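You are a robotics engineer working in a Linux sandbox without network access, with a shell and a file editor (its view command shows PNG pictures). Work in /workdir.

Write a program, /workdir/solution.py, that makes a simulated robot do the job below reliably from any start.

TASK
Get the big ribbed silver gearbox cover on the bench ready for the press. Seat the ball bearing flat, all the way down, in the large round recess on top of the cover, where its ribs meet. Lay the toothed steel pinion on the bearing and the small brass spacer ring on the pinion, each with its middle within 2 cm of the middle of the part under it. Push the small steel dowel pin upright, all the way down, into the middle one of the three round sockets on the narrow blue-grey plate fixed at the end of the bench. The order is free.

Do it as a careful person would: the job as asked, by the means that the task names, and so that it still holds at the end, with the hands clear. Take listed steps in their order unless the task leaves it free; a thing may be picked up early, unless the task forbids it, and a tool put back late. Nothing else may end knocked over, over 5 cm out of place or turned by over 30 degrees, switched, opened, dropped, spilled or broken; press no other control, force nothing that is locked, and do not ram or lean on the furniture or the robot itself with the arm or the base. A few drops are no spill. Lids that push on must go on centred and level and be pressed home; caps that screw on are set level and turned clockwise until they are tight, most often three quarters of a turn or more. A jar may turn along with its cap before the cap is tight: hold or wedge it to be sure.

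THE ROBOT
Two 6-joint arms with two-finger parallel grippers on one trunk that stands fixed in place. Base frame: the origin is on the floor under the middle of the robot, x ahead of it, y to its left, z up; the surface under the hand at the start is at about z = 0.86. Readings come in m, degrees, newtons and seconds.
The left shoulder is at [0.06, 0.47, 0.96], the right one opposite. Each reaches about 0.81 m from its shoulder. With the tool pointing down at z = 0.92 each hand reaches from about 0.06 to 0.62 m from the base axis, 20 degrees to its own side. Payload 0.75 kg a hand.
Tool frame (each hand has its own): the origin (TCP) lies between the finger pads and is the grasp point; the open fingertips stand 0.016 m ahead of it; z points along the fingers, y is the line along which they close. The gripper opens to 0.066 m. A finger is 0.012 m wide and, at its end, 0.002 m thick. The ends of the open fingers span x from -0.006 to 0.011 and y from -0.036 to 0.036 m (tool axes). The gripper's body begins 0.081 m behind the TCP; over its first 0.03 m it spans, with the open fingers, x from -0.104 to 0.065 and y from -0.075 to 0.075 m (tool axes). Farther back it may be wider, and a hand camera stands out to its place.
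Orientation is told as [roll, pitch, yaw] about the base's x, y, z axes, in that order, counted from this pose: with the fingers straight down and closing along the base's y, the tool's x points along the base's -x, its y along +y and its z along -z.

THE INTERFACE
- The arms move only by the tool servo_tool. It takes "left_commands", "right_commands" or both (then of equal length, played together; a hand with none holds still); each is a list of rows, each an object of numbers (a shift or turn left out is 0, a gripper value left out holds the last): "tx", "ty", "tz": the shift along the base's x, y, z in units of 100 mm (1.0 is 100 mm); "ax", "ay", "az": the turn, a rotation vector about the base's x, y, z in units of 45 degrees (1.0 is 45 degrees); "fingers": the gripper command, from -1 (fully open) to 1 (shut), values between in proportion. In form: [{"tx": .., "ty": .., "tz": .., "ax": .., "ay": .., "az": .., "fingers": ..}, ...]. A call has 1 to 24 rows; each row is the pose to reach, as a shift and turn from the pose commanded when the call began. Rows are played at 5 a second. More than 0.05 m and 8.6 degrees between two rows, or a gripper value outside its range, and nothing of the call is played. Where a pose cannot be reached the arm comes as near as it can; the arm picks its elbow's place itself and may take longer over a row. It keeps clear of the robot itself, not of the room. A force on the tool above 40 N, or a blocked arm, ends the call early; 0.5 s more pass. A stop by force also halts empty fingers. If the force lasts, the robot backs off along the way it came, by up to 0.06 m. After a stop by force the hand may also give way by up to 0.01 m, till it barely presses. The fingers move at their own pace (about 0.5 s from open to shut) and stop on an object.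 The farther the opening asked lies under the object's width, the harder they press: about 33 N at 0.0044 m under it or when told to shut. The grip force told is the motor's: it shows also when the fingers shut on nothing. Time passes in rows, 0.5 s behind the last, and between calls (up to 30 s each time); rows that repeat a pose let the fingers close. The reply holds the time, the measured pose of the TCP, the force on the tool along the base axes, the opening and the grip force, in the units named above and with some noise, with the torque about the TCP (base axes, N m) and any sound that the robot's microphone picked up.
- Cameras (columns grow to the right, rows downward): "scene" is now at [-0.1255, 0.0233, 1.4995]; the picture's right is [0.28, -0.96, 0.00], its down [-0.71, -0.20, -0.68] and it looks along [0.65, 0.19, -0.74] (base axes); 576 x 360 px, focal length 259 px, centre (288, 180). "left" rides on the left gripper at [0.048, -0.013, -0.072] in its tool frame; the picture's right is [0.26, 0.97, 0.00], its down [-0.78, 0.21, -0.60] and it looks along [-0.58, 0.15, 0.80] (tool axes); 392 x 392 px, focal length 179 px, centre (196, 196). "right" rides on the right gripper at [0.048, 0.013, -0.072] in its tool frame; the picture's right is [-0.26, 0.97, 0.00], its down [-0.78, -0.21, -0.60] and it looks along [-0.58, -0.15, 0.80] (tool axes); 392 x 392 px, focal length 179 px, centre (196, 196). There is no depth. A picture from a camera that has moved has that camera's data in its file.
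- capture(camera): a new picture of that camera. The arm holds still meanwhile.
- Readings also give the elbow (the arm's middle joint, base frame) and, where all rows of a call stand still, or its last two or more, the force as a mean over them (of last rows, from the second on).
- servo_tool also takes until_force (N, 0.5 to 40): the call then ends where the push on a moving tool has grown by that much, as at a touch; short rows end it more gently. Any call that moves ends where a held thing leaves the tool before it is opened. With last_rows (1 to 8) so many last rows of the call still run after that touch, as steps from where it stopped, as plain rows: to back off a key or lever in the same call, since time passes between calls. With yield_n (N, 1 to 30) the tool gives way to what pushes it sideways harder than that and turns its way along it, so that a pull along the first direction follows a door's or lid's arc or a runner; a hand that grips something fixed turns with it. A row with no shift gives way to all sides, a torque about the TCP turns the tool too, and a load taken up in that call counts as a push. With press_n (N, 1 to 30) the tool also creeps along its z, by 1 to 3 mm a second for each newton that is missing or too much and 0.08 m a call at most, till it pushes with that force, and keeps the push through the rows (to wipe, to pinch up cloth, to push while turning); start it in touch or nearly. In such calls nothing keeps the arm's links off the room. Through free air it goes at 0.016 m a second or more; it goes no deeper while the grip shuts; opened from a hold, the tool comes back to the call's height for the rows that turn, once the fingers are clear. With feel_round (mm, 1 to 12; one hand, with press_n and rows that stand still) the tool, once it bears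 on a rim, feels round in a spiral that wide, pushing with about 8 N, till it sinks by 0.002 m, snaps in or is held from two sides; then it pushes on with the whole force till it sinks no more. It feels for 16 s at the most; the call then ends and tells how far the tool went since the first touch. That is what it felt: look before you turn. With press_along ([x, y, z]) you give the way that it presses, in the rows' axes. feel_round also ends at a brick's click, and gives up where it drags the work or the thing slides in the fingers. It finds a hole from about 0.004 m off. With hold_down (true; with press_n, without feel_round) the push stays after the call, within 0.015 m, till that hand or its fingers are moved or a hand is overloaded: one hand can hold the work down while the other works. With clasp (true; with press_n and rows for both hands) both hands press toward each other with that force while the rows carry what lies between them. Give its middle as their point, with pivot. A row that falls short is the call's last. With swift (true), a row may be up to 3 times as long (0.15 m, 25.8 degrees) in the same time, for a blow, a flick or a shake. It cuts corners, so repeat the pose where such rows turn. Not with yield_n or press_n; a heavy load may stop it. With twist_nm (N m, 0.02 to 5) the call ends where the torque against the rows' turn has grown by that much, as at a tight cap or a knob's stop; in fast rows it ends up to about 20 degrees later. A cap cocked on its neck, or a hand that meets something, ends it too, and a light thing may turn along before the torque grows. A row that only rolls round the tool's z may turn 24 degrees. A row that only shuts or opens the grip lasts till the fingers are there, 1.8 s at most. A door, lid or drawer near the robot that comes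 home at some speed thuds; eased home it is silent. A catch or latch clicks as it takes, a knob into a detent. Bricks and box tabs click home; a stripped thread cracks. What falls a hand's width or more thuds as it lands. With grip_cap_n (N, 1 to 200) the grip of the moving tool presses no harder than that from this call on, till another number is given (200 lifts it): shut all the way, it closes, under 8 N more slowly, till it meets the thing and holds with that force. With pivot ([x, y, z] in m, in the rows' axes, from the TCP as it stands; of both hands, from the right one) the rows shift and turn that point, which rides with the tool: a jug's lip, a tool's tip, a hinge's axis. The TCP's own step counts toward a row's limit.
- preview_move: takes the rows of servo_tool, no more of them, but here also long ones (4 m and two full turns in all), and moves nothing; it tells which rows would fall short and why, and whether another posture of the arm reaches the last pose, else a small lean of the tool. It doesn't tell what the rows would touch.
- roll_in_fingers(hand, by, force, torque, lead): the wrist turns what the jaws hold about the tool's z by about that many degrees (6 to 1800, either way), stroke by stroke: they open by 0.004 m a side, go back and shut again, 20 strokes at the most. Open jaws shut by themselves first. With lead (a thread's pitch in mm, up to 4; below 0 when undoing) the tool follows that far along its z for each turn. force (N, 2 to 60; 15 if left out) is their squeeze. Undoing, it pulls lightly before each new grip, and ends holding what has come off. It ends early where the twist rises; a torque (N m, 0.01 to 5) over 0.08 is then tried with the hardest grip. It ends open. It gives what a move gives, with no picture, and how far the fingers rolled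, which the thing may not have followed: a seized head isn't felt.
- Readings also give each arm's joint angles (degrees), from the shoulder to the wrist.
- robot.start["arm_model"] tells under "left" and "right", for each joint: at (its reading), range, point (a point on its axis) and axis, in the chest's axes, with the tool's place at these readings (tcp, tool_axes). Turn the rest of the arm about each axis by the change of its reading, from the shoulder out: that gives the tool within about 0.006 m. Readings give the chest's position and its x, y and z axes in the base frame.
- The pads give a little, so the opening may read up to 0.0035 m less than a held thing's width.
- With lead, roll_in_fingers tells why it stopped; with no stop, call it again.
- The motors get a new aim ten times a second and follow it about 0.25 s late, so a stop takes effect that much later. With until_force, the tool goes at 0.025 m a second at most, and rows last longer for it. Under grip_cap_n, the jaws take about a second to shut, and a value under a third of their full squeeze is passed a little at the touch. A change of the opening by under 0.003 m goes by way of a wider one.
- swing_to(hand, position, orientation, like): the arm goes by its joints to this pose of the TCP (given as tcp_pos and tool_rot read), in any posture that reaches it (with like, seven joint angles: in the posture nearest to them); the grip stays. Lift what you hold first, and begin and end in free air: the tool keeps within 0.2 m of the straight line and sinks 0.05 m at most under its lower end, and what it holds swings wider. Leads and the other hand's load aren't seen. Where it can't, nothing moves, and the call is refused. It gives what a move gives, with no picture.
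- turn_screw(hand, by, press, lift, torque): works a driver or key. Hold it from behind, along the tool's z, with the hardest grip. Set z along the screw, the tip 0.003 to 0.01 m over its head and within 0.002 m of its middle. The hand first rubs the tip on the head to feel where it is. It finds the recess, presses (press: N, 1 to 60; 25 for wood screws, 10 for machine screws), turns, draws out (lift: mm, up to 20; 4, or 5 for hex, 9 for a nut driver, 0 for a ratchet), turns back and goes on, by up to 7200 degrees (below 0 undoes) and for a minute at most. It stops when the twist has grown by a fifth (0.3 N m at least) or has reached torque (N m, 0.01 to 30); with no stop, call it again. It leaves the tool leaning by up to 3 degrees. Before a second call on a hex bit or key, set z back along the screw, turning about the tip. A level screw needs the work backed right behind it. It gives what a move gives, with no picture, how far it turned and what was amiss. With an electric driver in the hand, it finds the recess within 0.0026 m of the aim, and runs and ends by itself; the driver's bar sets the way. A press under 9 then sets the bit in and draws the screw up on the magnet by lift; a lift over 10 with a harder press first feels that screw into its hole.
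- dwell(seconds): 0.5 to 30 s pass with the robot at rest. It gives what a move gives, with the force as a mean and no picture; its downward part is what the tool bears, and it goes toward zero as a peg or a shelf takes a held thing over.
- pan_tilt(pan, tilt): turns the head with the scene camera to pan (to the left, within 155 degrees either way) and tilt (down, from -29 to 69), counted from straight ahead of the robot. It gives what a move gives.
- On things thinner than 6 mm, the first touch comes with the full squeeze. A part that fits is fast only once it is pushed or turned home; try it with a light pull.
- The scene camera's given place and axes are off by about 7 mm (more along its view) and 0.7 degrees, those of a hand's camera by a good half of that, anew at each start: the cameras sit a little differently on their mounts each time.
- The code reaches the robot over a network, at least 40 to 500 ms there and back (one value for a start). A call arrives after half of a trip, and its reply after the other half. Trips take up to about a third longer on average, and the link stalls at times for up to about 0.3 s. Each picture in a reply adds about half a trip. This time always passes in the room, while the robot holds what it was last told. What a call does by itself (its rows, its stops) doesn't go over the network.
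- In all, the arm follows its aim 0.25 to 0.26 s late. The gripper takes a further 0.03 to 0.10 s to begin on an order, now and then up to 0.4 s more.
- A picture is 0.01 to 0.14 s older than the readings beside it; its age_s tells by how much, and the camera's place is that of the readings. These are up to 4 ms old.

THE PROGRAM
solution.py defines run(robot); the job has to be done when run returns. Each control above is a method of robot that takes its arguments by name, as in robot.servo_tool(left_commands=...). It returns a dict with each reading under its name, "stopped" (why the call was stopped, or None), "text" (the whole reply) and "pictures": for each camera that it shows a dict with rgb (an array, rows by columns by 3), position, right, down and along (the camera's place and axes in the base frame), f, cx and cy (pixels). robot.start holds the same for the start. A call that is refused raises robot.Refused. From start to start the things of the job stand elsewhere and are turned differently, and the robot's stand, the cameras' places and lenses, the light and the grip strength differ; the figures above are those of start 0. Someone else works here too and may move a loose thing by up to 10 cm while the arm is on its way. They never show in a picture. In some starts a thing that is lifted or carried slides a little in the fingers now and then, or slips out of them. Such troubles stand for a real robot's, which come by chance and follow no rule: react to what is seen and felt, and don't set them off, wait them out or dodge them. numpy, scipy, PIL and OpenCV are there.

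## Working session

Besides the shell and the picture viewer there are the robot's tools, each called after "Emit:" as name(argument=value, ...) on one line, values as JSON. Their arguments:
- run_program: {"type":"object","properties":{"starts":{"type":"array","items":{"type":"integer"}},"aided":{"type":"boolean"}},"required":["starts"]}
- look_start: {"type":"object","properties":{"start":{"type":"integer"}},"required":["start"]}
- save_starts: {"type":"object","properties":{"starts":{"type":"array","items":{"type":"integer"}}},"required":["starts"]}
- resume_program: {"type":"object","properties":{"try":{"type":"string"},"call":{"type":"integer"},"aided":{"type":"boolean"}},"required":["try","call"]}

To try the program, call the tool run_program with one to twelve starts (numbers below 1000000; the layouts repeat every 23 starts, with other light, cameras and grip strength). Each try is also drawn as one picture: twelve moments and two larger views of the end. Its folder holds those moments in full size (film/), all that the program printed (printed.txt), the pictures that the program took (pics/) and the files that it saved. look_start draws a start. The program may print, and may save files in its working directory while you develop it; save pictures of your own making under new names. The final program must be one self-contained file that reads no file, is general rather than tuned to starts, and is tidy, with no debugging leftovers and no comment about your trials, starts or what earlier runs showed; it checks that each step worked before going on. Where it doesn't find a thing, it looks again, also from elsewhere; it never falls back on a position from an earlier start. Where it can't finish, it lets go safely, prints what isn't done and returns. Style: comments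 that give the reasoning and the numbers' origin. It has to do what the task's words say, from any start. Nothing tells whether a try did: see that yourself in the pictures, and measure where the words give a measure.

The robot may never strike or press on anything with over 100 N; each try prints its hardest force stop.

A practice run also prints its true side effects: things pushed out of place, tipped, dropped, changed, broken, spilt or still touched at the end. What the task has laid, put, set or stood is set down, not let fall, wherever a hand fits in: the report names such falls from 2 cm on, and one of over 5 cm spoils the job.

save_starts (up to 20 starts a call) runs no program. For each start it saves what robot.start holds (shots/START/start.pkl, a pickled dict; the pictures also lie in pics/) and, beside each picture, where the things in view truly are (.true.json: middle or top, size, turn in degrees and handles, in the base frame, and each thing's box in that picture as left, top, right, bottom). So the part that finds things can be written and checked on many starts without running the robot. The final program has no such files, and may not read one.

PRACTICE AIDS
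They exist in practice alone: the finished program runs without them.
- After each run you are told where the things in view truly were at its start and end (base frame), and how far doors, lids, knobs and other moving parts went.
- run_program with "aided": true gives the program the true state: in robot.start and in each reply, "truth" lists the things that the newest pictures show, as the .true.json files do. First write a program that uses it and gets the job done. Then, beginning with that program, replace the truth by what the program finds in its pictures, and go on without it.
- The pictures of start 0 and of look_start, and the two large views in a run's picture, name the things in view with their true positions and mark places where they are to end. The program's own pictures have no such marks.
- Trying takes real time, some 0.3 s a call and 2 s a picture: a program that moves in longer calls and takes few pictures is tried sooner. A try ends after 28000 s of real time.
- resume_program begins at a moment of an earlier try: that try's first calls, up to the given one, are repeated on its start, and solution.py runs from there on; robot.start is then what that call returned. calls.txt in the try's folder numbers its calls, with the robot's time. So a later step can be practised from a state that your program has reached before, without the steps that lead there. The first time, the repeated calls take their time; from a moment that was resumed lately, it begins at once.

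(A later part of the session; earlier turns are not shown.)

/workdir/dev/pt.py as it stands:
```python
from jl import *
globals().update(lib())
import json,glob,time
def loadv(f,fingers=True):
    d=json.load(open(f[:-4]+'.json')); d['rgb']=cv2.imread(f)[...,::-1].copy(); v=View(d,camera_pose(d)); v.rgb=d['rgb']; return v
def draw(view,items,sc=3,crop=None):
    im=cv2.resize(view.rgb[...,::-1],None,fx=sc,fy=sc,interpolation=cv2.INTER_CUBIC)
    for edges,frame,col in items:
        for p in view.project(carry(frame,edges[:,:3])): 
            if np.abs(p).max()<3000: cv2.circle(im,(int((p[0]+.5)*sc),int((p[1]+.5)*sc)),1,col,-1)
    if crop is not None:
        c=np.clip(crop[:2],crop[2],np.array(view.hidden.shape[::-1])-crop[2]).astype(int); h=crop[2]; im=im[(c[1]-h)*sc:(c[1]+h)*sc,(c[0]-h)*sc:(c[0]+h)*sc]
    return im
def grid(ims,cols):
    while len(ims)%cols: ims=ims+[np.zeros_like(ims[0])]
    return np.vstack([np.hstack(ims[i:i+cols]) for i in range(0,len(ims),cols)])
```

```bash
cd /workdir; cat src/6_job.py
```

```text
# --------------------------------------------------------------------- job

RINGS = (BEARING, PINION, SPACER)
BASE = {BEARING: COVER, PINION: COVER, SPACER: COVER, PIN: PLATE}
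PIN_FOOT = pose([PIN.height / 2, 0, 0], turn([0, -np.pi / 2, 0]))   # the pin's free end, z along the pin
# Where each part belongs, in the frame of its base.
PLACE = {BEARING: pose(), PINION: pose(BEARING.height * UP), SPACER: pose((BEARING.height + PINION.height) * UP),
         PIN: inverse(PIN_FOOT)}
HEAD_POSES = [(8, 48), (-12, 52), (28, 52), (8, 62)]                # pan, tilt; the first shows the whole bench
# Least score in the head camera: midway between what the thing and the best look-alike get.
SURVEY_SCORES = {COVER: 0.28, PLATE: 0.62, BEARING: 0.38, PINION: 0.5, SPACER: 0.55, PIN: 0.45}
TRIES = 7   # for each part


class NoGrasp(Trouble):
    """The part lies where this arm cannot take it as wanted."""


def spun(frame, degrees):
    return [pose(frame[:3, 3], turn(angle * DEG * UP) @ frame[:3, :3]) for angle in degrees]


class Job:
    def __init__(self, robot):
        self.robot = robot
        self.left, self.right = self.arms = Arm(robot, "left"), Arm(robot, "right")
        self.at = {}        # where the cover, the plate and the parts still to be placed were last seen
        self.placed = {}    # parts seen in their places, with their poses on the cover or the plate
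        self.mistaken = []  # (shape, place): the head camera saw it there, but a close look did not

    def things(self, *but):
        placed = {shape: self.at[BASE[shape]] @ frame for shape, frame in self.placed.items()}
        return {shape: frame for shape, frame in {**self.at, **placed}.items() if shape not in but}

    def place_of(self, shape):
        if shape not in self.at:
            raise Trouble(f"the {shape.name} is nowhere to be seen")
        return self.at[shape][:3, 3]

    # Seeing from the head.

    def survey(self):
        """Find everything roughly with the head camera, the arms out of its way."""
        for arm in self.arms:
            self.park(arm)
        wanted = [shape for shape in SURVEY_SCORES if shape not in self.placed]
        for pan, tilt in HEAD_POSES:
            self.robot.pan_tilt(pan=pan, tilt=tilt)
            picture = self.robot.capture(camera="scene")["pictures"]["scene"]
            view = View(picture, camera_pose(picture))
            for shape in SURVEY_SCORES:
                if shape in wanted:
                    score, frame = max(self.sightings(view, shape), key=lambda sighting: sighting[0])
                    if score > SURVEY_SCORES[shape]:
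                        self.at[shape] = frame
                        wanted.remove(shape)
                if shape in self.at and shape not in wanted:    # its ribs and rims would pass for smaller things
                    view.hide(np.vstack([carry(self.at[shape], corners) for corners, _ in shape.blocks]))
            if not wanted:
                return

    def sightings(self, view, shape):
        """Candidates for a thing anywhere within the arms' reach, with their scores."""
        def search(model, frames, shifts, count):
            return view.search(model, frames, shifts, count, apart=0.02, blur=0.6, samples=60 if count > 1 else 150)

        middle, bench = pose([0.45, 0.15, shape.level]), lattice((0.3, 0.5), 2 * MM)
        if shape in RINGS:
            found = search(shape, [middle], bench, 8)
        elif shape is PIN:
            found = search(STREAK, spun(middle, range(0, 180, 15)), bench, 8)
        else:
            keys = [frame for _, frame in search(RECESS if shape is COVER else SOCKET, [middle], bench, 8)]
            found = [search(shape, spun(key, range(0, 360, 2)), lattice(4.1 * MM, 2 * MM), 1)[0] for key in keys]
            if shape in self.at:    # the recess may be covered by now
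                found += search(shape, spun(self.at[shape], range(-6, 7, 2)), lattice(0.13, 2 * MM), 1)
        return [(score * 0.75 ** sum(other is shape and np.linalg.norm(place - frame[:2, 3]) < 0.03
                                     for other, place in self.mistaken), frame) for score, frame in found]

    # Seeing from the hands.

    def look(self, arm):
        """A picture from the hand, in which what it holds is first measured again: it may have slid."""
        view = arm.look()
        if arm.load:
            # The pads keep the pin in their middle plane; a ring held by its wall can also droop out of it.
            free = np.array([1, 0.1, 1, 0.1, 1, 0.1] if arm.load is PIN else [1.5] * 6)
            slop = free * np.repeat([2 * MM, 3 * DEG], 3)
            axes = np.kron(np.eye(2), arm.tool[:3, :3])
            shifts = lattice(4 * slop[:2], 1.5 * MM, np.arange(-9, 13, 1.5) * MM) @ axes[:3, :3].T
            fit = view.best_fit(arm.load, arm.tool @ arm.taken, axes @ np.diag(slop ** 2) @ axes.T, shifts,
                                np.outer([0, -10, 10], axes[:3, 1]) * DEG)
            if not fit.good:
                raise Trouble(f"the {arm.load.name} is no longer held as it was")
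            arm.held = inverse(arm.tool) @ fit.pose
            view.hide(arm.load.hull(fit.pose))
        return view

    def locate(self, arm, shape, half, view=None):
        """Fit a thing within half of where it was last seen; False if it is not there."""
        view = view or self.look(arm)
        for other, frame in self.things(shape).items():
            if other in self.placed:
                view.hide(other.hull(frame))
        guess, prior, rises, swing = self.at[shape], spread(0.05, 0.2 * MM, 0.2 * DEG, 10 * DEG), [0], 0
        if shape is PIN:    # too slim to show its distance, so it is taken to be as high as it was
            swing = 20 if half > 0.02 else 5
        else:
            guess = pose([*guess[:2, 3], shape.level], levelling(guess[:3, 2]) @ guess[:3, :3])
            prior[2:5, 2:5] = arm.doubt_at(guess[:3, 3])[2:5, 2:5]
            steps = int(np.sqrt(prior[2, 2]) / (1.5 * MM))
            rises = np.arange(-steps, steps + 1) * 3 * MM
        fit = view.best_fit(shape, guess, prior, lattice(half, 1.5 * MM, rises),
                            np.outer(range(-swing, swing + 1, 5), UP) * DEG)
        if fit.good:
            if shape is not PIN:
                arm.learn(view, fit, shape.level)
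            self.at[shape] = fit.pose
        return fit.good

    def relocate(self, arm, shape, half=0.012):
        if not self.locate(arm, shape, half):
            raise Trouble(f"the {shape.name} is not where it was")

    def anchor(self, arm):
        """Look at the cover (left arm) or the plate (right arm), and shift the rough map to agree with it."""
        base, other = (COVER, self.right) if arm is self.left else (PLATE, self.left)
        self.park(other)
        before = self.place_of(base)
        heading = arm.heading(before)
        if base is COVER:
            views = [(0.04, 0.11, facing(heading, 10 * DEG))]
        else:   # the plate is small, so it takes two ways of holding the wrist to tell its joints' offsets apart
            views = [(0.02, 0.13, facing(heading - 15 * DEG, 50 * DEG, np.pi)),
                     (0.06, 0.11, facing(heading, 20 * DEG))]
        for back, height, rotation in views:
            tip = self.place_of(base) + turn(heading * UP) @ [-back, 0, height]
            self.travel(arm, arm.leaning(tool_at(tip, rotation)))
            if not self.locate(arm, base, 0.045):
                self.mistaken.append((base, before[:2]))
                raise Trouble(f"the {base.name} is not where the head camera showed it")
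        shift = pose((self.place_of(base) - before) * [1, 1, 0])
        for shape in self.at.keys() - {base}:
            self.at[shape] = shift @ self.at[shape]

    def find(self, arm, shape):
        """Look at a part from 8 cm above, and at whatever is near enough to be in the fingers' way."""
        place = self.place_of(shape)
        self.travel(arm, arm.leaning(tool_at(place + 0.08 * UP, facing(arm.heading(place), 18 * DEG))))
        view = self.look(arm)
        for other in self.at.keys() - {shape}:
            if room(place[None], {other: self.at[other]})[0] < shape.radius + 0.04:
                self.locate(arm, other, 0.02, view)
        if not self.locate(arm, shape, 0.035, view):
            self.mistaken.append((shape, place[:2]))
            raise Trouble(f"the {shape.name} is not where the head camera showed it")

    def inspect(self, arm, shape):
        """Measure a part that has been let go against its base, and note whether it is in its place."""
        base, view = BASE[shape], arm.look()
        model, place = (PIN_TOP, pose(PIN.height * UP)) if shape is PIN else (shape, PLACE[shape])
        prior = spread(1.5 * MM, 3 * MM, DEG, DEG) if shape is PIN else spread(8 * MM, 5 * MM, 5 * DEG, DEG)
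        fit = view.best_fit(model, self.at[base] @ place, prior, lattice(0.02, 1.5 * MM, np.arange(-6, 10, 3) * MM))
        seen = inverse(arm.tool) @ fit.pose
        self.at[shape] = self.things()[shape]
        self.placed.pop(shape, None)
        view.hide(shape.hull(self.at[base] @ PLACE[shape] if shape is PIN else fit.pose))
        if not (self.locate(arm, base, 0.012, view) and fit.good):
            return False
        miss = inverse(self.at[base] @ place) @ arm.tool @ seen
        # Limits across, up and in tilt.  Two parts within 1 cm of the axis are within 2 cm of each other.
        limits = {BEARING: (2, 2, 3), PIN: (3, 4, 5)}.get(shape, (10, 3.5, 5))
        if (np.abs([np.hypot(*miss[:2, 3]) / MM, miss[2, 3] / MM, slant(miss) / DEG]) < limits).all():
            self.placed[shape] = PLACE[shape] if shape is PIN else place @ miss
            del self.at[shape]
        elif shape is not PIN:
            self.at[shape] = arm.tool @ seen
        return shape in self.placed

    def check_stack(self):
        """Look at the cover; the uppermost ring seen in its place vouches for those under it."""
        self.anchor(self.left)
        for ring_shape in reversed(RINGS):
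            frame = self.things().get(ring_shape)
            if frame is not None and np.hypot(*gap(frame, self.at[COVER])[:2]) < 0.03:
                if self.inspect(self.left, ring_shape):
                    return

    # Moving.

    def travel(self, arm, goal, speed=0.15):
        """Go up till the way is clear by 15 mm, across, and down to goal."""
        points = hand_points(arm.opening)
        if arm.load:
            points = np.vstack([points, arm.load.hull(arm.held)])
        things, ends = self.things(arm.load), (arm.tool, goal)
        for level in min(end[2, 3] for end in ends) + np.arange(0, 0.25, 0.01):
            stops = [arm.leaning(raised(end, max(level - end[2, 3], 0))) for end in ends]
            way = np.linspace(arm.posture(stops[0]), arm.posture(stops[1]), 20) + arm.offsets
            swept = np.vstack([carry(arm.forward(joints)[0], points) for joints in way])
            # Whatever else lies on the bench, such as the sponge, is at most 35 mm high.
            if swept[:, 2].min() > BENCH + 0.04 and room(swept, things).min() > 0.015:
                arm.move(*stops, speed=speed)
                if np.abs(gap(goal, stops[1])).max() > MM:
                    arm.move(goal, speed=0.08)
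                return
        raise Trouble(f"the {arm.side} arm finds no clear way")

    def park(self, arm):
        if np.linalg.norm(gap(arm.rest, arm.tool)[:3]) > 0.03:
            self.travel(arm, arm.rest)

    def choose(self, arm, shape, grasps):
        """The first grasp in reach that leaves the hand 12 mm of room, else the roomiest that does not touch."""
        best, most = None, MM
        for grasp in grasps:
            tool = self.at[shape] @ grasp.tool
            space = room(carry(tool, hand_points(grasp.opening)), self.things(shape)).min()
            if space > most and all(arm.posture(raised(tool, rise), 3 * DEG) is not None for rise in (0, 0.04)):
                best, most = grasp, space
                if space > 0.012:
                    break
        if best is None:
            raise NoGrasp(f"the {arm.side} hand cannot get at the {shape.name}")
        return best

    def pick(self, arm, shape, spare=False):
        if np.linalg.norm(self.place_of(shape) - arm.shoulder) > 0.71:  # the reach with the fingers at 35 degrees
            raise NoGrasp(f"the {arm.side} arm does not reach the {shape.name}")
        self.find(arm, shape)
        if shape is PIN:
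            grasps = spare_pin_grasps() if spare else pin_grasps()
        else:
            frame = self.at[shape]
            grasps = ring_grasps(shape, arm.heading(frame[:3, 3]) - np.arctan2(frame[1, 0], frame[0, 0]), arm.outward)
        grasp = self.choose(arm, shape, list(grasps))

        def over(height):
            return raised(self.at[shape] @ grasp.tool, height)

        arm.grip(grasp.opening, 3)
        self.travel(arm, over(grasp.depth + 0.016))
        self.relocate(arm, shape)
        arm.trim(over(grasp.depth + 0.007), across=MM, height=2 * MM, tilt=2 * DEG)
        if shape is PIN:    # the tips feel for the bench, which also tells the pin's height
            arm.sink(arm.tool[2, 3] - over(-0.007)[2, 3])
            arm.ease()
            self.at[PIN] = raised(self.at[PIN], arm.tool[2, 3] - over(0)[2, 3])
            self.relocate(arm, PIN, 0.01)
        else:
            arm.move(over(2 * MM), speed=0.03)
            self.relocate(arm, shape, 0.005)
            arm.trim(over(0), across=1.5 * MM, tilt=2 * DEG)
        arm.grip(0, 8)
        if abs(arm.opening - grasp.width) > 4 * MM:
            arm.grip(grasp.opening)
            raise Trouble(f"the fingers did not close on the {shape.name} as they should")
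        held = inverse(arm.tool) @ self.at[shape]
        if shape is PIN:    # the pads have centred it and squared it up; let its x point away from the hand
            axis = held[:3, 0] * ([1, 0, 1] if grasp.width < 0.03 else [0, 1, 0]) * (1 if held[2, 0] > 0 else -1)
            axis /= np.linalg.norm(axis)
            held = pose(held[:3, 3] * [1, 0, 1], np.c_[axis, np.cross(held[:3, 2], axis), held[:3, 2]])
        arm.load, arm.taken, arm.held = shape, held, held
        arm.move(arm.leaning(raised(arm.tool, 0.035)), speed=0.06)
        self.look(arm)

    def take(self, arm, shape):
        """Pick a part.  If it lies badly, whichever arm gets at it first lays it down in the open."""
        try:
            return self.pick(arm, shape)
        except NoGrasp as trouble:
            print(trouble)
        for helper in sorted(self.arms, key=lambda other: other is not arm):
            try:
                self.anchor(helper)
                self.pick(helper, shape, spare=True)
                self.set_aside(helper)
                break
            except NoGrasp as trouble:
                print(trouble)
        self.anchor(arm)
        self.pick(arm, shape)

    def set_aside(self, arm):
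        """Lay the load on free bench in front of the cover, where both arms reach."""
        shape = arm.load
        spots = lattice(0.25, 0.01) + [self.place_of(COVER)[0] - 0.25, 0.1, BENCH]
        # The bench's edges are not looked for, but the parts come lying in a belt of 12 cm in front of the cover.
        spots = spots[room(spots, {COVER: self.at[COVER]}) < 0.12]
        cost = np.abs(spots[:, 1]) + 10 * np.maximum(0.07 - room(spots, self.things(shape)), 0)
        place = np.r_[spots[cost.argmin(), :2], shape.level + 0.015]
        # The right arm takes the pin best if it lies 40 degrees off the line from its shoulder.
        bearings = [-40, 140, 40, -140] if shape is PIN else range(0, 360, 15)
        goals = [frame @ inverse(arm.held) for frame in spun(pose(place, turn(self.right.heading(place) * UP)), bearings)]
        goals = [goal for goal in goals if arm.posture(goal, 2 * DEG) is not None]
        if not goals:
            raise Trouble(f"the {arm.side} arm reaches no free spot for the {shape.name}")
        self.travel(arm, min(goals, key=lambda goal: np.abs(arm.posture(goal)[[3, 5]]).sum()), speed=0.12)
        arm.sink((arm.tool @ arm.held)[2, 3] - shape.level + 0.01)
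        self.release(arm)
        self.at[shape] = raised(self.at[shape], shape.level - self.place_of(shape)[2])

    def release(self, arm, way=UP):
        """Open just enough to come free, and draw the hand off."""
        arm.ease()
        arm.grip(min(arm.opening + 0.012, FULL_OPENING))
        self.at[arm.load], arm.load = arm.tool @ arm.held, None
        arm.move(arm.leaning(pose(0.035 * way) @ arm.tool), speed=0.05)
        arm.grip(FULL_OPENING, 3)

    def align(self, arm, base, goal, foot, tolerance):
        """Trim till the foot of the load is over its place.  goal() is the tool's pose for that, as last seen."""
        for attempt in range(6):
            self.relocate(arm, base)
            held = arm.held @ foot
            if attempt and np.hypot(*gap(goal() @ held, arm.tool @ held)[:2]) < tolerance:
                return
            arm.trim(arm.leaning(goal()), held[:3, 3], across=0.6 * tolerance, height=2 * MM, tilt=1.5 * DEG)

    # The steps.

    def stack(self, shape):
        arm = self.left
        self.check_stack()
        if any((other in self.placed) != (RINGS.index(other) < RINGS.index(shape)) for other in RINGS):
            return      # the stack is not as it was thought to be, so another ring is due
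        self.take(arm, shape)
        nominal = facing(arm.heading(self.place_of(COVER)), 20 * DEG)
        level = PLACE[shape][2, 3]

        def height():
            return (arm.tool @ arm.held)[2, 3] - self.place_of(COVER)[2]

        def over(rise):
            place = self.place_of(COVER) + rise * UP
            if shape is not BEARING:
                return holding(arm.held, place, nominal)
            # The outer finger meets the rim before the bearing is down.  Tipped by 4.5 degrees it reaches the
            # floor with its far edge, finds the recess more easily, and is still too flat to jam in it.
            place = place + 1.5 * MM * towards_fingers
            tipped = pose(place, turn(4.5 * DEG * np.cross(towards_fingers, UP))) @ pose(-place)
            return tipped @ holding(arm.held, place, nominal)

        towards_fingers = -np.sign(arm.held[1, 3]) * nominal[:, 1]
        self.travel(arm, arm.leaning(over(max(level, COVER.height) + 0.018)), speed=0.12)
        for _ in range(5):
            if shape is BEARING:
                # Its far edge goes 4 mm in and is drawn against the wall, which centres it.
                self.align(arm, COVER, lambda: over(COVER.height + 0.007), pose(), 0.8 * MM)
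                arm.sink(height() - COVER.height + MM)
                arm.ease()
                arm.swing(-3 * MM * towards_fingers)
            else:
                self.align(arm, COVER, lambda: over(level + 0.008), pose(), 2.5 * MM)
            arm.sink(height() - level + 0.008)
            self.relocate(arm, COVER)
            if height() < level + (0.008 if shape is BEARING else 0.004):
                self.release(arm)
                if not self.inspect(arm, shape):
                    raise Trouble(f"the {shape.name} is not seen in its place")
                return
        raise Trouble(f"the {shape.name} does not go down")

    def stand_pin(self):
        arm = self.right
        self.anchor(arm)
        if np.hypot(*(self.place_of(PIN) - self.place_of(PLATE))[:2]) < 0.02 and self.inspect(arm, PIN):
            return
        self.take(arm, PIN)
        azimuth = arm.heading(self.place_of(PLATE)) - 15 * DEG  # half a turn of the wrist is just past its range
        nominal = facing(azimuth, 50 * DEG, np.pi)

        def height():
            return (arm.tool @ arm.held @ PIN_FOOT)[2, 3] - self.place_of(PLATE)[2]

        def over(rise, ahead=0.0):
            place = self.place_of(PLATE) + turn(azimuth * UP) @ [ahead, 0, rise]
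            return holding(arm.held @ PIN_FOOT, place, nominal)

        rim = PLATE.height
        self.travel(arm, arm.leaning(over(rim + 0.018)), speed=0.12)
        # Rubbing round on the rim would swing the pin in the fingers, so it is tried straight down, lightly.
        # What the camera tells least well is such a swing, so the tries spread along it, a hole's play apart.
        for ahead in 1.2 * MM * np.array([0, 0, 1, -1, 0, 2, -2, 1, -1, 3, -3, 2, -2, 4, -4]):
            self.align(arm, PLATE, lambda: over(rim + 0.004, ahead), PIN_FOOT, 0.6 * MM)
            arm.sink(height() - rim + 0.010)
            if height() < rim - 0.004:
                arm.sink(height() + 0.014)
                self.relocate(arm, PLATE)
            if height() < 0.007:
                self.release(arm, -arm.tool[:3, 2])
                if not self.inspect(arm, PIN):
                    raise Trouble("the dowel pin is not seen in its socket")
                return
            rim = height()
        raise Trouble("the dowel pin does not go into its socket")

    def free_hands(self):
        """Lay down what is still held, and lift the hands clear."""
        for arm in self.arms:
            if arm.load:
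                arm.grip(0, 3)
                if arm.opening > 4 * MM:
                    self.set_aside(arm)
                else:   # it has slipped out
                    self.at[arm.load] = pose([*arm.tip[:2], arm.load.level])
                    arm.load = None
            if arm.opening < FULL_OPENING - 4 * MM:
                arm.move(arm.leaning(raised(arm.tool, 0.035)), speed=0.05)
                arm.grip(FULL_OPENING, 3)

    def due(self, failures):
        """The next part to place; a ring that has been given up holds up those above it."""
        rings = [shape for shape in RINGS if shape not in self.placed][:1]
        parts = [shape for shape in rings + [PIN] if shape not in self.placed and failures.count(shape) < TRIES]
        return parts[0] if parts else None

    def work(self):
        for arm in self.arms:
            arm.calibrate(self.robot.start["pictures"][arm.side])
        failures, surveyed, reviewed = [], False, False
        while (shape := self.due(failures)) or not reviewed:
            try:
                if not surveyed:
                    self.free_hands()
                    self.survey()
                    surveyed = True
                if shape is None:
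                    self.check_stack()
                elif shape is PIN:
                    self.stand_pin()
                else:
                    self.stack(shape)
                reviewed = shape is None
            except Trouble as trouble:
                print(trouble)
                failures.append(shape)
                surveyed, reviewed = False, failures.count(None) > 2
        self.free_hands()
        for arm in self.arms:
            self.park(arm)
        print("not done: " + (", ".join(shape.name for shape in BASE if shape not in self.placed) or "nothing"))


def run(robot):
    Job(robot).work()
```

```bash
cd /workdir; cat dev/hook.py dev/fv.py dev/lay.py dev/jl.py; ls runs | tail -8; ls runs/021_start0; wc -l runs/021_start*/trace.txt
```

```text
# ---- dev hook
import pickle, traceback, time
np.set_printoptions(precision=1,suppress=True,linewidth=200)
LOG=[];TRUTH={};LAST={};OUT=[];NC=[0]
D6=np.repeat([MM,DEG],3)
def say(*a): OUT.append('%3d '%NC[0]+' '.join(str(x) for x in a))
_print=print
def print(*a): say('!!',*a); _print(NC[0],*a)
class Spy:
    def __init__(s,r):
        s._r=r; s.start=r.start; s.Refused=r.Refused; s._take('start',{},r.start)
    def _take(s,n,kw,rep):
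        for t in rep.get('truth') or []: TRUTH[t['name']]=t
        LAST.update(rep); LOG.append(('call',n,kw,dict(rep)))
        if rep.get('stopped'): say('  [stop]',rep['stopped'])
    def __getattr__(s,n):
        def f(**kw):
            rep=getattr(s._r,n)(**kw); NC[0]+=1; s._take(n,kw,rep); return rep
        return f
NAMES={'cover':'cover bearing seat','ball bearing':'ball bearing','pinion':'steel pinion','spacer ring':'twelve millimetre brass spacer','dowel pin':'dowel pin','socket plate':'middle dowel socket'}
def tr(shape):
    t=TRUTH.get(NAMES.get(shape.name)); return 'T%s/%s'%(t.get('centre',t.get('top')),t.get('tilt')) if t else ''
def fr(f,shape=None): return '%s %.1f'%(f[:3,3]/MM,slant(f)/DEG)+(' x%s'%(f[:3,0]/DEG) if shape is PIN else '')
_bf=View.best_fit
def _spyfit(self,shape,exp,*a,**k):
    f=_bf(self,shape,exp,*a,**k); LOG.append(('fit',shape.name,self.edges(shape,f.pose).astype(np.float32),inverse(self.camera)@f.pose,f.share,f.hits,np.packbits(self.hidden),self.camera.copy(),exp,NC[0]))
    say('   fit',shape.name,'%.2f/%d'%(f.share,f.hits),fr(f.pose,shape),'d',gap(f.pose,exp)/D6,tr(shape)); return f
View.best_fit=_spyfit
def wrap(cls,name,before=None,after=None):
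    old=getattr(cls,name)
    def new(self,*a,**k):
        if before: before(self,*a,**k)
        r=old(self,*a,**k)
        if after: after(self,r,*a,**k)
        return r
    setattr(cls,name,new)
def _rel(job,r,arm,shape,*a,**k):
    if arm.load and r:
        e=arm.tool@arm.held@(PIN_FOOT if arm.load is PIN else pose()); say('     rel',(e[:3,3]-job.at[shape][:3,3])/MM,e[:2,2]/DEG,'w %.1f'%(arm.opening/MM),'F',LAST.get(arm.side+'_wrist_force'))
wrap(Job,'locate',after=_rel)
wrap(Job,'survey',after=lambda j,r:say('survey',*['%s %s'%(s.name[:6],np.round(f[:2,3]/MM)) for s,f in j.at.items()]))
wrap(Job,'anchor',after=lambda j,r,arm:say('anchor',arm.side,arm.offsets/DEG,'sd',np.sqrt(np.diag(arm.doubt))/DEG))
wrap(Job,'choose',after=lambda j,g,arm,shape,gs:say('grasp',shape.name,list(gs).index(g),'room %.0f'%(room(carry(j.at[shape]@g.tool,hand_points(g.opening)),j.things(shape)).min()/MM)))
wrap(Job,'inspect',after=lambda j,r,arm,shape,*a:say('PLACED',shape.name,fr(j.placed[shape],shape) if shape in j.placed else 'no',tr(shape)))
wrap(Arm,'calibrate',after=lambda a,r,p:say('mount',r,gap(a.mount,a.told_mount)/D6))
wrap(Arm,'grip',after=lambda a,r,o,*k:say('   grip w %.1f'%(a.opening/MM),'tip',a.tip/MM) if o==0 else None)
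wrap(Arm,'sink',before=lambda a,d,*k,**kw:setattr(a,'_z',a.tip[2]),after=lambda a,r,d,*k,**kw:say('   sink %.1f -> %.1f'%(d/MM,(a._z-a.tip[2])/MM),LAST.get(a.side+'_wrist_force')))
wrap(Arm,'trim',before=lambda a,*k,**kw:setattr(a,'_n',NC[0]),after=lambda a,r,g,point=TIP,**kw:say('   trim',NC[0]-a._n,'left',gap(g@pose(point),a.tool@pose(point))/D6))
_run=run
def run(robot):
    t=time.process_time()
    try: _run(Spy(robot))
    except BaseException: _print(traceback.format_exc()[-600:]); say(traceback.format_exc())
    _print('calls',NC[0],'t %.0f cpu %.0f'%(LAST['t'],time.process_time()-t))
    open('trace.txt','w').write('\n'.join(OUT)+'\n'); pickle.dump(LOG,open('log.pkl','wb'))
# fv.py run [filter] : draw fits (by call numbers or shape prefix)
from pt import *
run=sys.argv[1]; LOG=pickle.load(open(run+'/log.pkl','rb')); sel=sys.argv[2].split(','); half=int(sys.argv[3]) if len(sys.argv)>3 else 80; sc=int(sys.argv[4]) if len(sys.argv)>4 else 2; cols=int(sys.argv[5]) if len(sys.argv)>5 else 4
ims=[]; pic=None
for l in LOG:
    if l[0]=='call' and l[1]=='capture': pic=list(l[3]['pictures'].values())[0]
    if l[0]=='fit' and any((s.isdigit() and int(s)==l[9]) or l[1].startswith(s) or s=='%d%s'%(l[9],l[1][0]) for s in sel):
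        v=View(pic,np.eye(4)); v.rgb=pic['rgb'].copy(); hid=np.unpackbits(l[6])[:392*392].reshape(392,392)>0
        v.rgb=np.clip(255*(v.rgb/255.)**.75,0,255).astype(np.uint8); v.rgb[hid,0]=np.minimum(v.rgb[hid,0].astype(int)+35,255)
        c=v.project(l[3][:3,3]); im=draw(v,[(l[2],l[3],(0,255,0))],sc,(c[0],c[1],half)).copy()
        cv2.putText(im,'%d %s %.2f/%d'%(l[9],l[1][:6],l[4],l[5]),(3,12),0,.45,(0,255,255),1); ims.append(im)
cv2.imwrite('v/a.png',grid(ims,min(cols,len(ims))))
from pt import *
def fits(run,name):
    LOG=pickle.load(open(run+'/log.pkl','rb')); pic=None
    for l in LOG:
        if l[0]=='call' and l[1]=='capture': pic=list(l[3]['pictures'].values())[0]
        if l[0]=='fit' and l[1].startswith(name):
            v=View(pic,l[7]); v.hidden=np.unpackbits(l[6])[:392*392].reshape(392,392)>0; v.rgb=pic['rgb']; yield l,v
if __name__=='__main__':
  for k in (0,.25,.5,1):
    o=[]
    for l,v in fits('runs/015_start2','spacer'):
        v.layers['brass']=v.layers['grey']+k*v.layers['brass']
        f=v.fit(SPACER,l[7]@l[3],spread(3*MM,3*MM,4*DEG,4*DEG),(5,3,2,2,1.5)); o.append('%.2f %s'%(f.share,np.round((inverse(l[7])@f.pose)[:3,3]/MM,1)))
    print(k,*o[:1],*o[3:],sep='|')
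import sys,pickle,numpy as np
sys.path.insert(0,'/workdir')
np.set_printoptions(precision=2,suppress=True,linewidth=200)
def lib():
    import glob; ns={}
    exec(compile(''.join(open(f).read() for f in sorted(glob.glob('/workdir/src/*.py'))),'lib','exec'),ns); return ns
if __name__=='__main__':
    ns=lib(); globals().update(ns)
    LOG=pickle.load(open(sys.argv[1]+'/log.pkl','rb')); side=sys.argv[2]; a,b=int(sys.argv[3]),int(sys.argv[4])
    calls=[l for l in LOG if l[0]=='call']
    class Rb: start=calls[0][3]
    A=Arm(Rb,side); cmd=A.forward(A.joints)[0]; qc=A.joints.copy(); last=A.joints.copy()
    for i,(_,n,kw,rep) in enumerate(calls):
        if n=='servo_tool' and side+'_commands' in kw:
            r=kw[side+'_commands'][-1]; st=np.array([r.get(k,0) for k in('tx','ty','tz','ax','ay','az')])*np.repeat([.1,45*DEG],3)
            cmd=nudged(cmd,st); q=A.solve(cmd,qc); A.read(rep)
            if a<=i<=b: print(i,len(kw[side+'_commands']),'dc',(q-qc)/DEG,'dq',(A.joints-last)/DEG,'c-q',(q-A.joints)/DEG,'tcp',np.array(rep[side+'_tcp_pos'])*1e3,rep[side+'_wrist_force'])
            qc=q; last=A.joints.copy()
017_start0
017_start7
018_start0
019_start0
020_start0
021_start0
021_start3
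021_start7
calls.txt
film
film.png
log.pkl
pics
printed.txt
solution.py
trace.txt
   394 runs/021_start0/trace.txt
   590 runs/021_start3/trace.txt
   177 runs/021_start7/trace.txt
  1161 total
```

```bash
cd /workdir; head -90 runs/021_start0/trace.txt | cut -c1-220
```

```text
  0 mount True [-1.4  4.9  2.4  0.1 -0.1 -0.4]
  0 mount True [ 3.6 -1.7  0.5 -0.2 -0.   0.2]
  4 survey cover [560. 208.] socket [ 612. -160.] ball b [354.  68.] pinion [334. 342.] spacer [262. -54.] dowel  [432. -68.]
  6    fit cover 0.94/747 [575.9 211.2 917. ] 4.3 d [15.9  3.2  6.  -0.2 -4.3 -1.6] T[0.57, 0.22, 0.911]/None
  6 anchor left [ 0.  -0.6  1.   1.7  3.5  0.2] sd [1.5 1.2 2.  0.4 0.9 2. ]
  8    fit cover 0.90/90 [554.6 214.7 910.9] 0.3 d [ 3.7  1.  -0.1  0.3 -0.2  0.1] T[0.57, 0.22, 0.911]/None
  8    fit ball bearing 0.93/311 [345.9  75.3 859.5] 0.1 d [ 1.   1.6 -0.5 -0.1  0.  -4. ] T[0.365, 0.076, 0.868]/0
  8 grasp ball bearing 0 room 47
 12    fit ball bearing 0.89/245 [347.5  75.2 859.3] 0.3 d [ 1.5 -0.1 -0.7  0.3 -0.  -0.1] T[0.365, 0.076, 0.868]/0
 14    trim 2 left [-0.5  0.6 -1.   0.  -0.   0.3]
 16    fit ball bearing 0.80/187 [347.8  74.9 859.8] 0.2 d [ 0.1  0.2 -0.2  0.2  0.  -0. ] T[0.365, 0.076, 0.868]/0
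 18    trim 2 left [-0.2 -0.2 -0.8  0.  -0.  -0.2]
 19    grip w 20.5 tip [326.4  58.8 869.5]
 21    fit ball bearing 0.80/177 [344.1  77.1 889.8] 0.7 d [-1.5 -0.  -0.5 -0.2 -0.3 -0. ] T[0.361, 0.078, 0.898]/1
 24    fit ball bearing 0.67/149 [552.6 213.1 936. ] 6.7 d [-0.4 -1.6 -1.3 -2.7 -5.1  0.4] T[0.569, 0.219, 0.943]/6
 24    fit cover 0.79/189 [552.9 215.  913.3] 0.3 d [-0.7 -1.2  2.3 -0.1 -0.2  0.5] T[0.57, 0.22, 0.911]/None
 24      rel [-0.3 -1.9 22.6] [-2.1  6.2] w 19.8 F [3.7, -2.3, -5.2]
 29    trim 5 left [ 0.3  0.2  0.1 -0.   0.6  0.8]
 30    fit ball bearing 0.75/166 [551.3 213.6 931.2] 4.1 d [-0.6 -1.5 -1.2 -2.6 -5.   0.4] T[0.568, 0.219, 0.939]/4
 30    fit cover 0.79/171 [553.5 214.9 912. ] 0.1 d [ 0.6 -0.3  1.  -0.1  0.   0. ] T[0.57, 0.22, 0.911]/None
 30      rel [-2.2 -1.3 19.2] [1.5 3.7] w 19.8 F [2.7, -1.8, -3.7]
 38    trim 8 left [ 1.  -0.7  0.5 -0.2  0.5 -0.6]
 39    fit ball bearing 0.74/164 [551.6 214.2 930.3] 4.2 d [-0.4 -1.5 -1.3 -2.6 -5.1  0.4] T[0.568, 0.22, 0.939]/4
 39    fit cover 0.82/176 [553.6 214.9 911.2] 0.1 d [-0.3 -0.   0.2 -0.1  0.1 -0. ] T[0.57, 0.22, 0.911]/None
 39      rel [-2.1 -0.7 19.1] [1.5 3.8] w 19.8 F [-10.4, 5.5, -7.5]
 41    trim 2 left [ 0.2  0.1  0.6  0.7  0.4 -3.3]
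 42    fit ball bearing 0.73/162 [552.5 213.5 930.3] 5.0 d [-0.4 -1.6 -1.3 -2.4 -5.1  0.5] T[0.569, 0.219, 0.94]/5
 42    fit cover 0.79/176 [554.1 215.2 911.1] 0.0 d [ 0.3  0.1  0.1 -0.   0.   0.1] T[0.57, 0.22, 0.911]/None
 42      rel [-1.6 -1.7 19.2] [1.4 4.8] w 19.8 F [6.5, -3.1, -1.6]
 43    trim 1 left [ 0.2 -0.3  0.2 -0.   0.7 -1.4]
 44    fit ball bearing 0.71/156 [552.7 214.4 930.7] 4.0 d [-0.5 -1.5 -1.3 -2.4 -5.1  0.4] T[0.569, 0.22, 0.94]/4
 44    fit cover 0.77/170 [554.2 215.4 911.3] 0.1 d [-0.1  0.2  0.3 -0.1 -0.  -0. ] T[0.57, 0.22, 0.911]/None
 44      rel [-1.4 -1.  19.4] [1.2 3.8] w 19.8 F [3.1, -1.5, -3.6]
 45    sink 8.2 -> 6.9 [-11.6, 6.1, -2.3]
 48    sink 20.2 -> 3.5 [-13.0, 6.0, 5.3]
 49    fit ball bearing 0.77/168 [553.1 215.  920.9] 4.4 d [-0.8 -1.  -0.7 -0.3 -2.9  0.1] T[0.569, 0.22, 0.931]/4
 49    fit cover 0.81/182 [554.3 215.4 910.4] 0.2 d [ 0.2 -0.1 -0.6 -0.1  0.2  0. ] T[0.57, 0.22, 0.911]/None
 49      rel [-1.3 -0.3 10.5] [3.8 1.9] w 19.8 F [-13.0, 6.0, 5.3]
 50    fit ball bearing 0.78/169 [553.3 215.2 921.4] 4.3 d [-0.8 -1.  -0.7 -0.3 -2.8  0.1] T[0.569, 0.22, 0.931]/4
 50    fit cover 0.81/183 [554.7 215.5 910.9] 0.1 d [-0.  -0.  -0.1 -0.   0.1  0. ] T[0.57, 0.22, 0.911]/None
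 50      rel [-1.4 -0.3 10.5] [3.8 1.9] w 19.8 F [-13.0, 6.0, 5.3]
 58    trim 8 left [ 0.6 -0.1 -0.1 -1.5 -1.  -1. ]
 59    fit ball bearing 0.76/164 [553.4 214.1 930.6] 3.8 d [-0.6 -1.  -0.9 -0.4 -3.   0.2] T[0.569, 0.219, 0.939]/4
 59    fit cover 0.78/178 [554.3 215.4 911.6] 0.2 d [-0.6 -0.1  0.6  0.  -0.2 -0.1] T[0.57, 0.22, 0.911]/None
 59      rel [-0.8 -1.3 19. ] [2.9 2.6] w 19.8 F [11.3, -6.3, -0.3]
 60    sink 7.8 -> 5.0 [-12.7, 8.2, -3.5]
 63    sink 21.8 -> 5.6 [-17.8, 8.2, 3.3]
 64    fit ball bearing 0.75/160 [552.4 218.3 922.3] 2.1 d [ 0.2 -0.2  1.8  3.2 -5.4 -0.2] T[0.568, 0.223, 0.932]/2
 64    fit cover 0.82/191 [554.3 215.5 910.6] 0.1 d [ 0.4  0.1 -0.4 -0.   0.1  0.1] T[0.57, 0.22, 0.911]/None
 64      rel [-1.9  2.8 11.7] [ 1.5 -1.4] w 20.2 F [-17.8, 8.2, 3.3]
 65    fit ball bearing 0.76/162 [552.7 218.3 922.7] 2.1 d [ 0.2 -0.2  1.8  3.2 -5.5 -0.2] T[0.568, 0.223, 0.932]/2
 65    fit cover 0.82/190 [554.6 215.5 911.1] 0.1 d [ 0.1  0.   0.1 -0.   0.1  0. ] T[0.57, 0.22, 0.911]/None
 65      rel [-1.9  2.8 11.6] [ 1.5 -1.4] w 20.2 F [-17.8, 8.2, 3.3]
 67    trim 2 left [-0.5 -0.3 -1.3 -0.1 -0.4 -0.1]
 68    fit ball bearing 0.76/162 [553.8 214.2 931.4] 5.9 d [ 0.1 -0.4  1.2  1.9 -4.9  0.3] T[0.57, 0.22, 0.94]/6
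 68    fit cover 0.78/172 [554.3 215.4 911.6] 0.2 d [-0.5 -0.1  0.6  0.1 -0.2 -0. ] T[0.57, 0.22, 0.911]/None
 68      rel [-0.4 -1.2 19.8] [3.2 5.1] w 19.8 F [14.4, -8.2, 1.9]
 69    sink 8.6 -> 5.1 [-6.5, 1.8, -1.3]
 72    sink 21.6 -> 4.2 [-1.9, -0.9, 9.2]
 73    fit ball bearing 0.78/166 [553.9 215.6 920.7] 7.7 d [-0.2 -0.5  0.8  1.8 -3.2  0.1] T[0.57, 0.221, 0.93]/7
 73    fit cover 0.77/160 [554.6 215.6 910.6] 0.1 d [ 0.6  0.3 -0.4  0.   0.1  0.1] T[0.57, 0.22, 0.911]/None
 73      rel [-0.7 -0.  10.1] [5.3 5.5] w 19.8 F [-1.9, -0.9, 9.2]
 74    fit ball bearing 0.79/168 [554.  215.5 920.9] 7.7 d [-0.2 -0.5  0.8  1.8 -3.1  0.1] T[0.57, 0.221, 0.93]/8
 74    fit cover 0.77/161 [554.7 215.6 910.9] 0.0 d [-0.   0.  -0.1  0.   0.  -0. ] T[0.57, 0.22, 0.911]/None
 74      rel [-0.7 -0.  10.1] [5.4 5.5] w 19.8 F [-1.9, -0.9, 9.2]
 82    trim 8 left [-0.3 -0.2 -1.  -0.6 -1.3  1.5]
 83    fit ball bearing 0.77/164 [553.8 214.2 931.9] 5.0 d [-0.4 -0.5  0.7  1.5 -3.   0.1] T[0.57, 0.22, 0.94]/5
 83    fit cover 0.78/178 [554.7 215.2 911.8] 0.1 d [-0.  -0.3  0.8  0.  -0.1 -0. ] T[0.57, 0.22, 0.911]/None
 83      rel [-0.9 -1.  20.1] [3.6 3.4] w 19.8 F [5.2, -1.7, -3.5]
 84    sink 8.9 -> 5.2 [-7.1, 2.8, -0.9]
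 87    sink 22.3 -> 3.9 [-9.8, 3.2, 7.0]
 88    fit ball bearing 0.75/157 [553.1 217.9 923.7] 3.3 d [-0.   0.1  2.2  3.8 -4.3 -0.1] T[0.569, 0.222, 0.934]/3
 88    fit cover 0.82/177 [554.4 215.5 910.6] 0.1 d [-0.1  0.3 -0.4 -0.   0.1 -0.1] T[0.57, 0.22, 0.911]/None
 88      rel [-1.4  2.4 13.1] [3.1 0.9] w 20.2 F [-9.8, 3.2, 7.0]
 89    fit ball bearing 0.75/157 [553.3 217.9 924. ] 3.2 d [-0.   0.1  2.2  3.8 -4.3 -0.1] T[0.569, 0.222, 0.934]/3
 89    fit cover 0.83/180 [554.6 215.6 910.9] 0.0 d [ 0.1  0.  -0.1 -0.   0.   0. ] T[0.57, 0.22, 0.911]/None
 89      rel [-1.4  2.4 13.1] [3.1 0.9] w 20.2 F [-9.8, 3.2, 7.0]
 93    trim 4 left [ 0.1 -0.2  0.3 -0.6 -1.1 -3.6]
 94    fit ball bearing 0.75/158 [553.5 214.3 930. ] 5.0 d [ 0.   0.1  1.9  3.8 -3.9  0.1] T[0.569, 0.219, 0.939]/5
 94    fit cover 0.77/170 [554.4 215.5 911.4] 0.0 d [-0.3 -0.1  0.4  0.  -0.   0.1] T[0.57, 0.22, 0.911]/None
 94      rel [-0.9 -1.2 18.6] [3. 4.] w 20.2 F [11.2, -5.7, 0.1]
 95    sink 7.4 -> 7.8 [-17.2, 7.7, -5.0]
 98    sink 19.0 -> 6.3 [-15.9, 6.5, 3.1]
 99    fit ball bearing 0.71/150 [554.  215.1 915.3] 8.0 d [-0.5 -0.3  1.2  3.  -1.3 -0.2] T[0.57, 0.22, 0.925]/8
 99    fit cover 0.75/153 [554.6 215.7 910.6] 0.1 d [ 0.2  0.2 -0.4 -0.   0.1 -0.1] T[0.57, 0.22, 0.911]/None
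 99      rel [-0.6 -0.5  4.7] [6.6 4.4] w 20.2 F [-15.9, 6.5, 3.1]
104    fit ball bearing 0.80/255 [554.4 214.8 915.6] 7.7 d [-0.3 -1.   4.7 -4.5  6.2  0. ] T[0.57, 0.22, 0.925]/8
104    fit cover 0.91/324 [554.8 215.3 911.1] 0.1 d [ 0.1 -0.5  0.1  0.  -0.1  0. ] T[0.57, 0.22, 0.911]/None
104 PLACED ball bearing no T[0.57, 0.22, 0.925]/8
104 !! the ball bearing is not seen in its place
```

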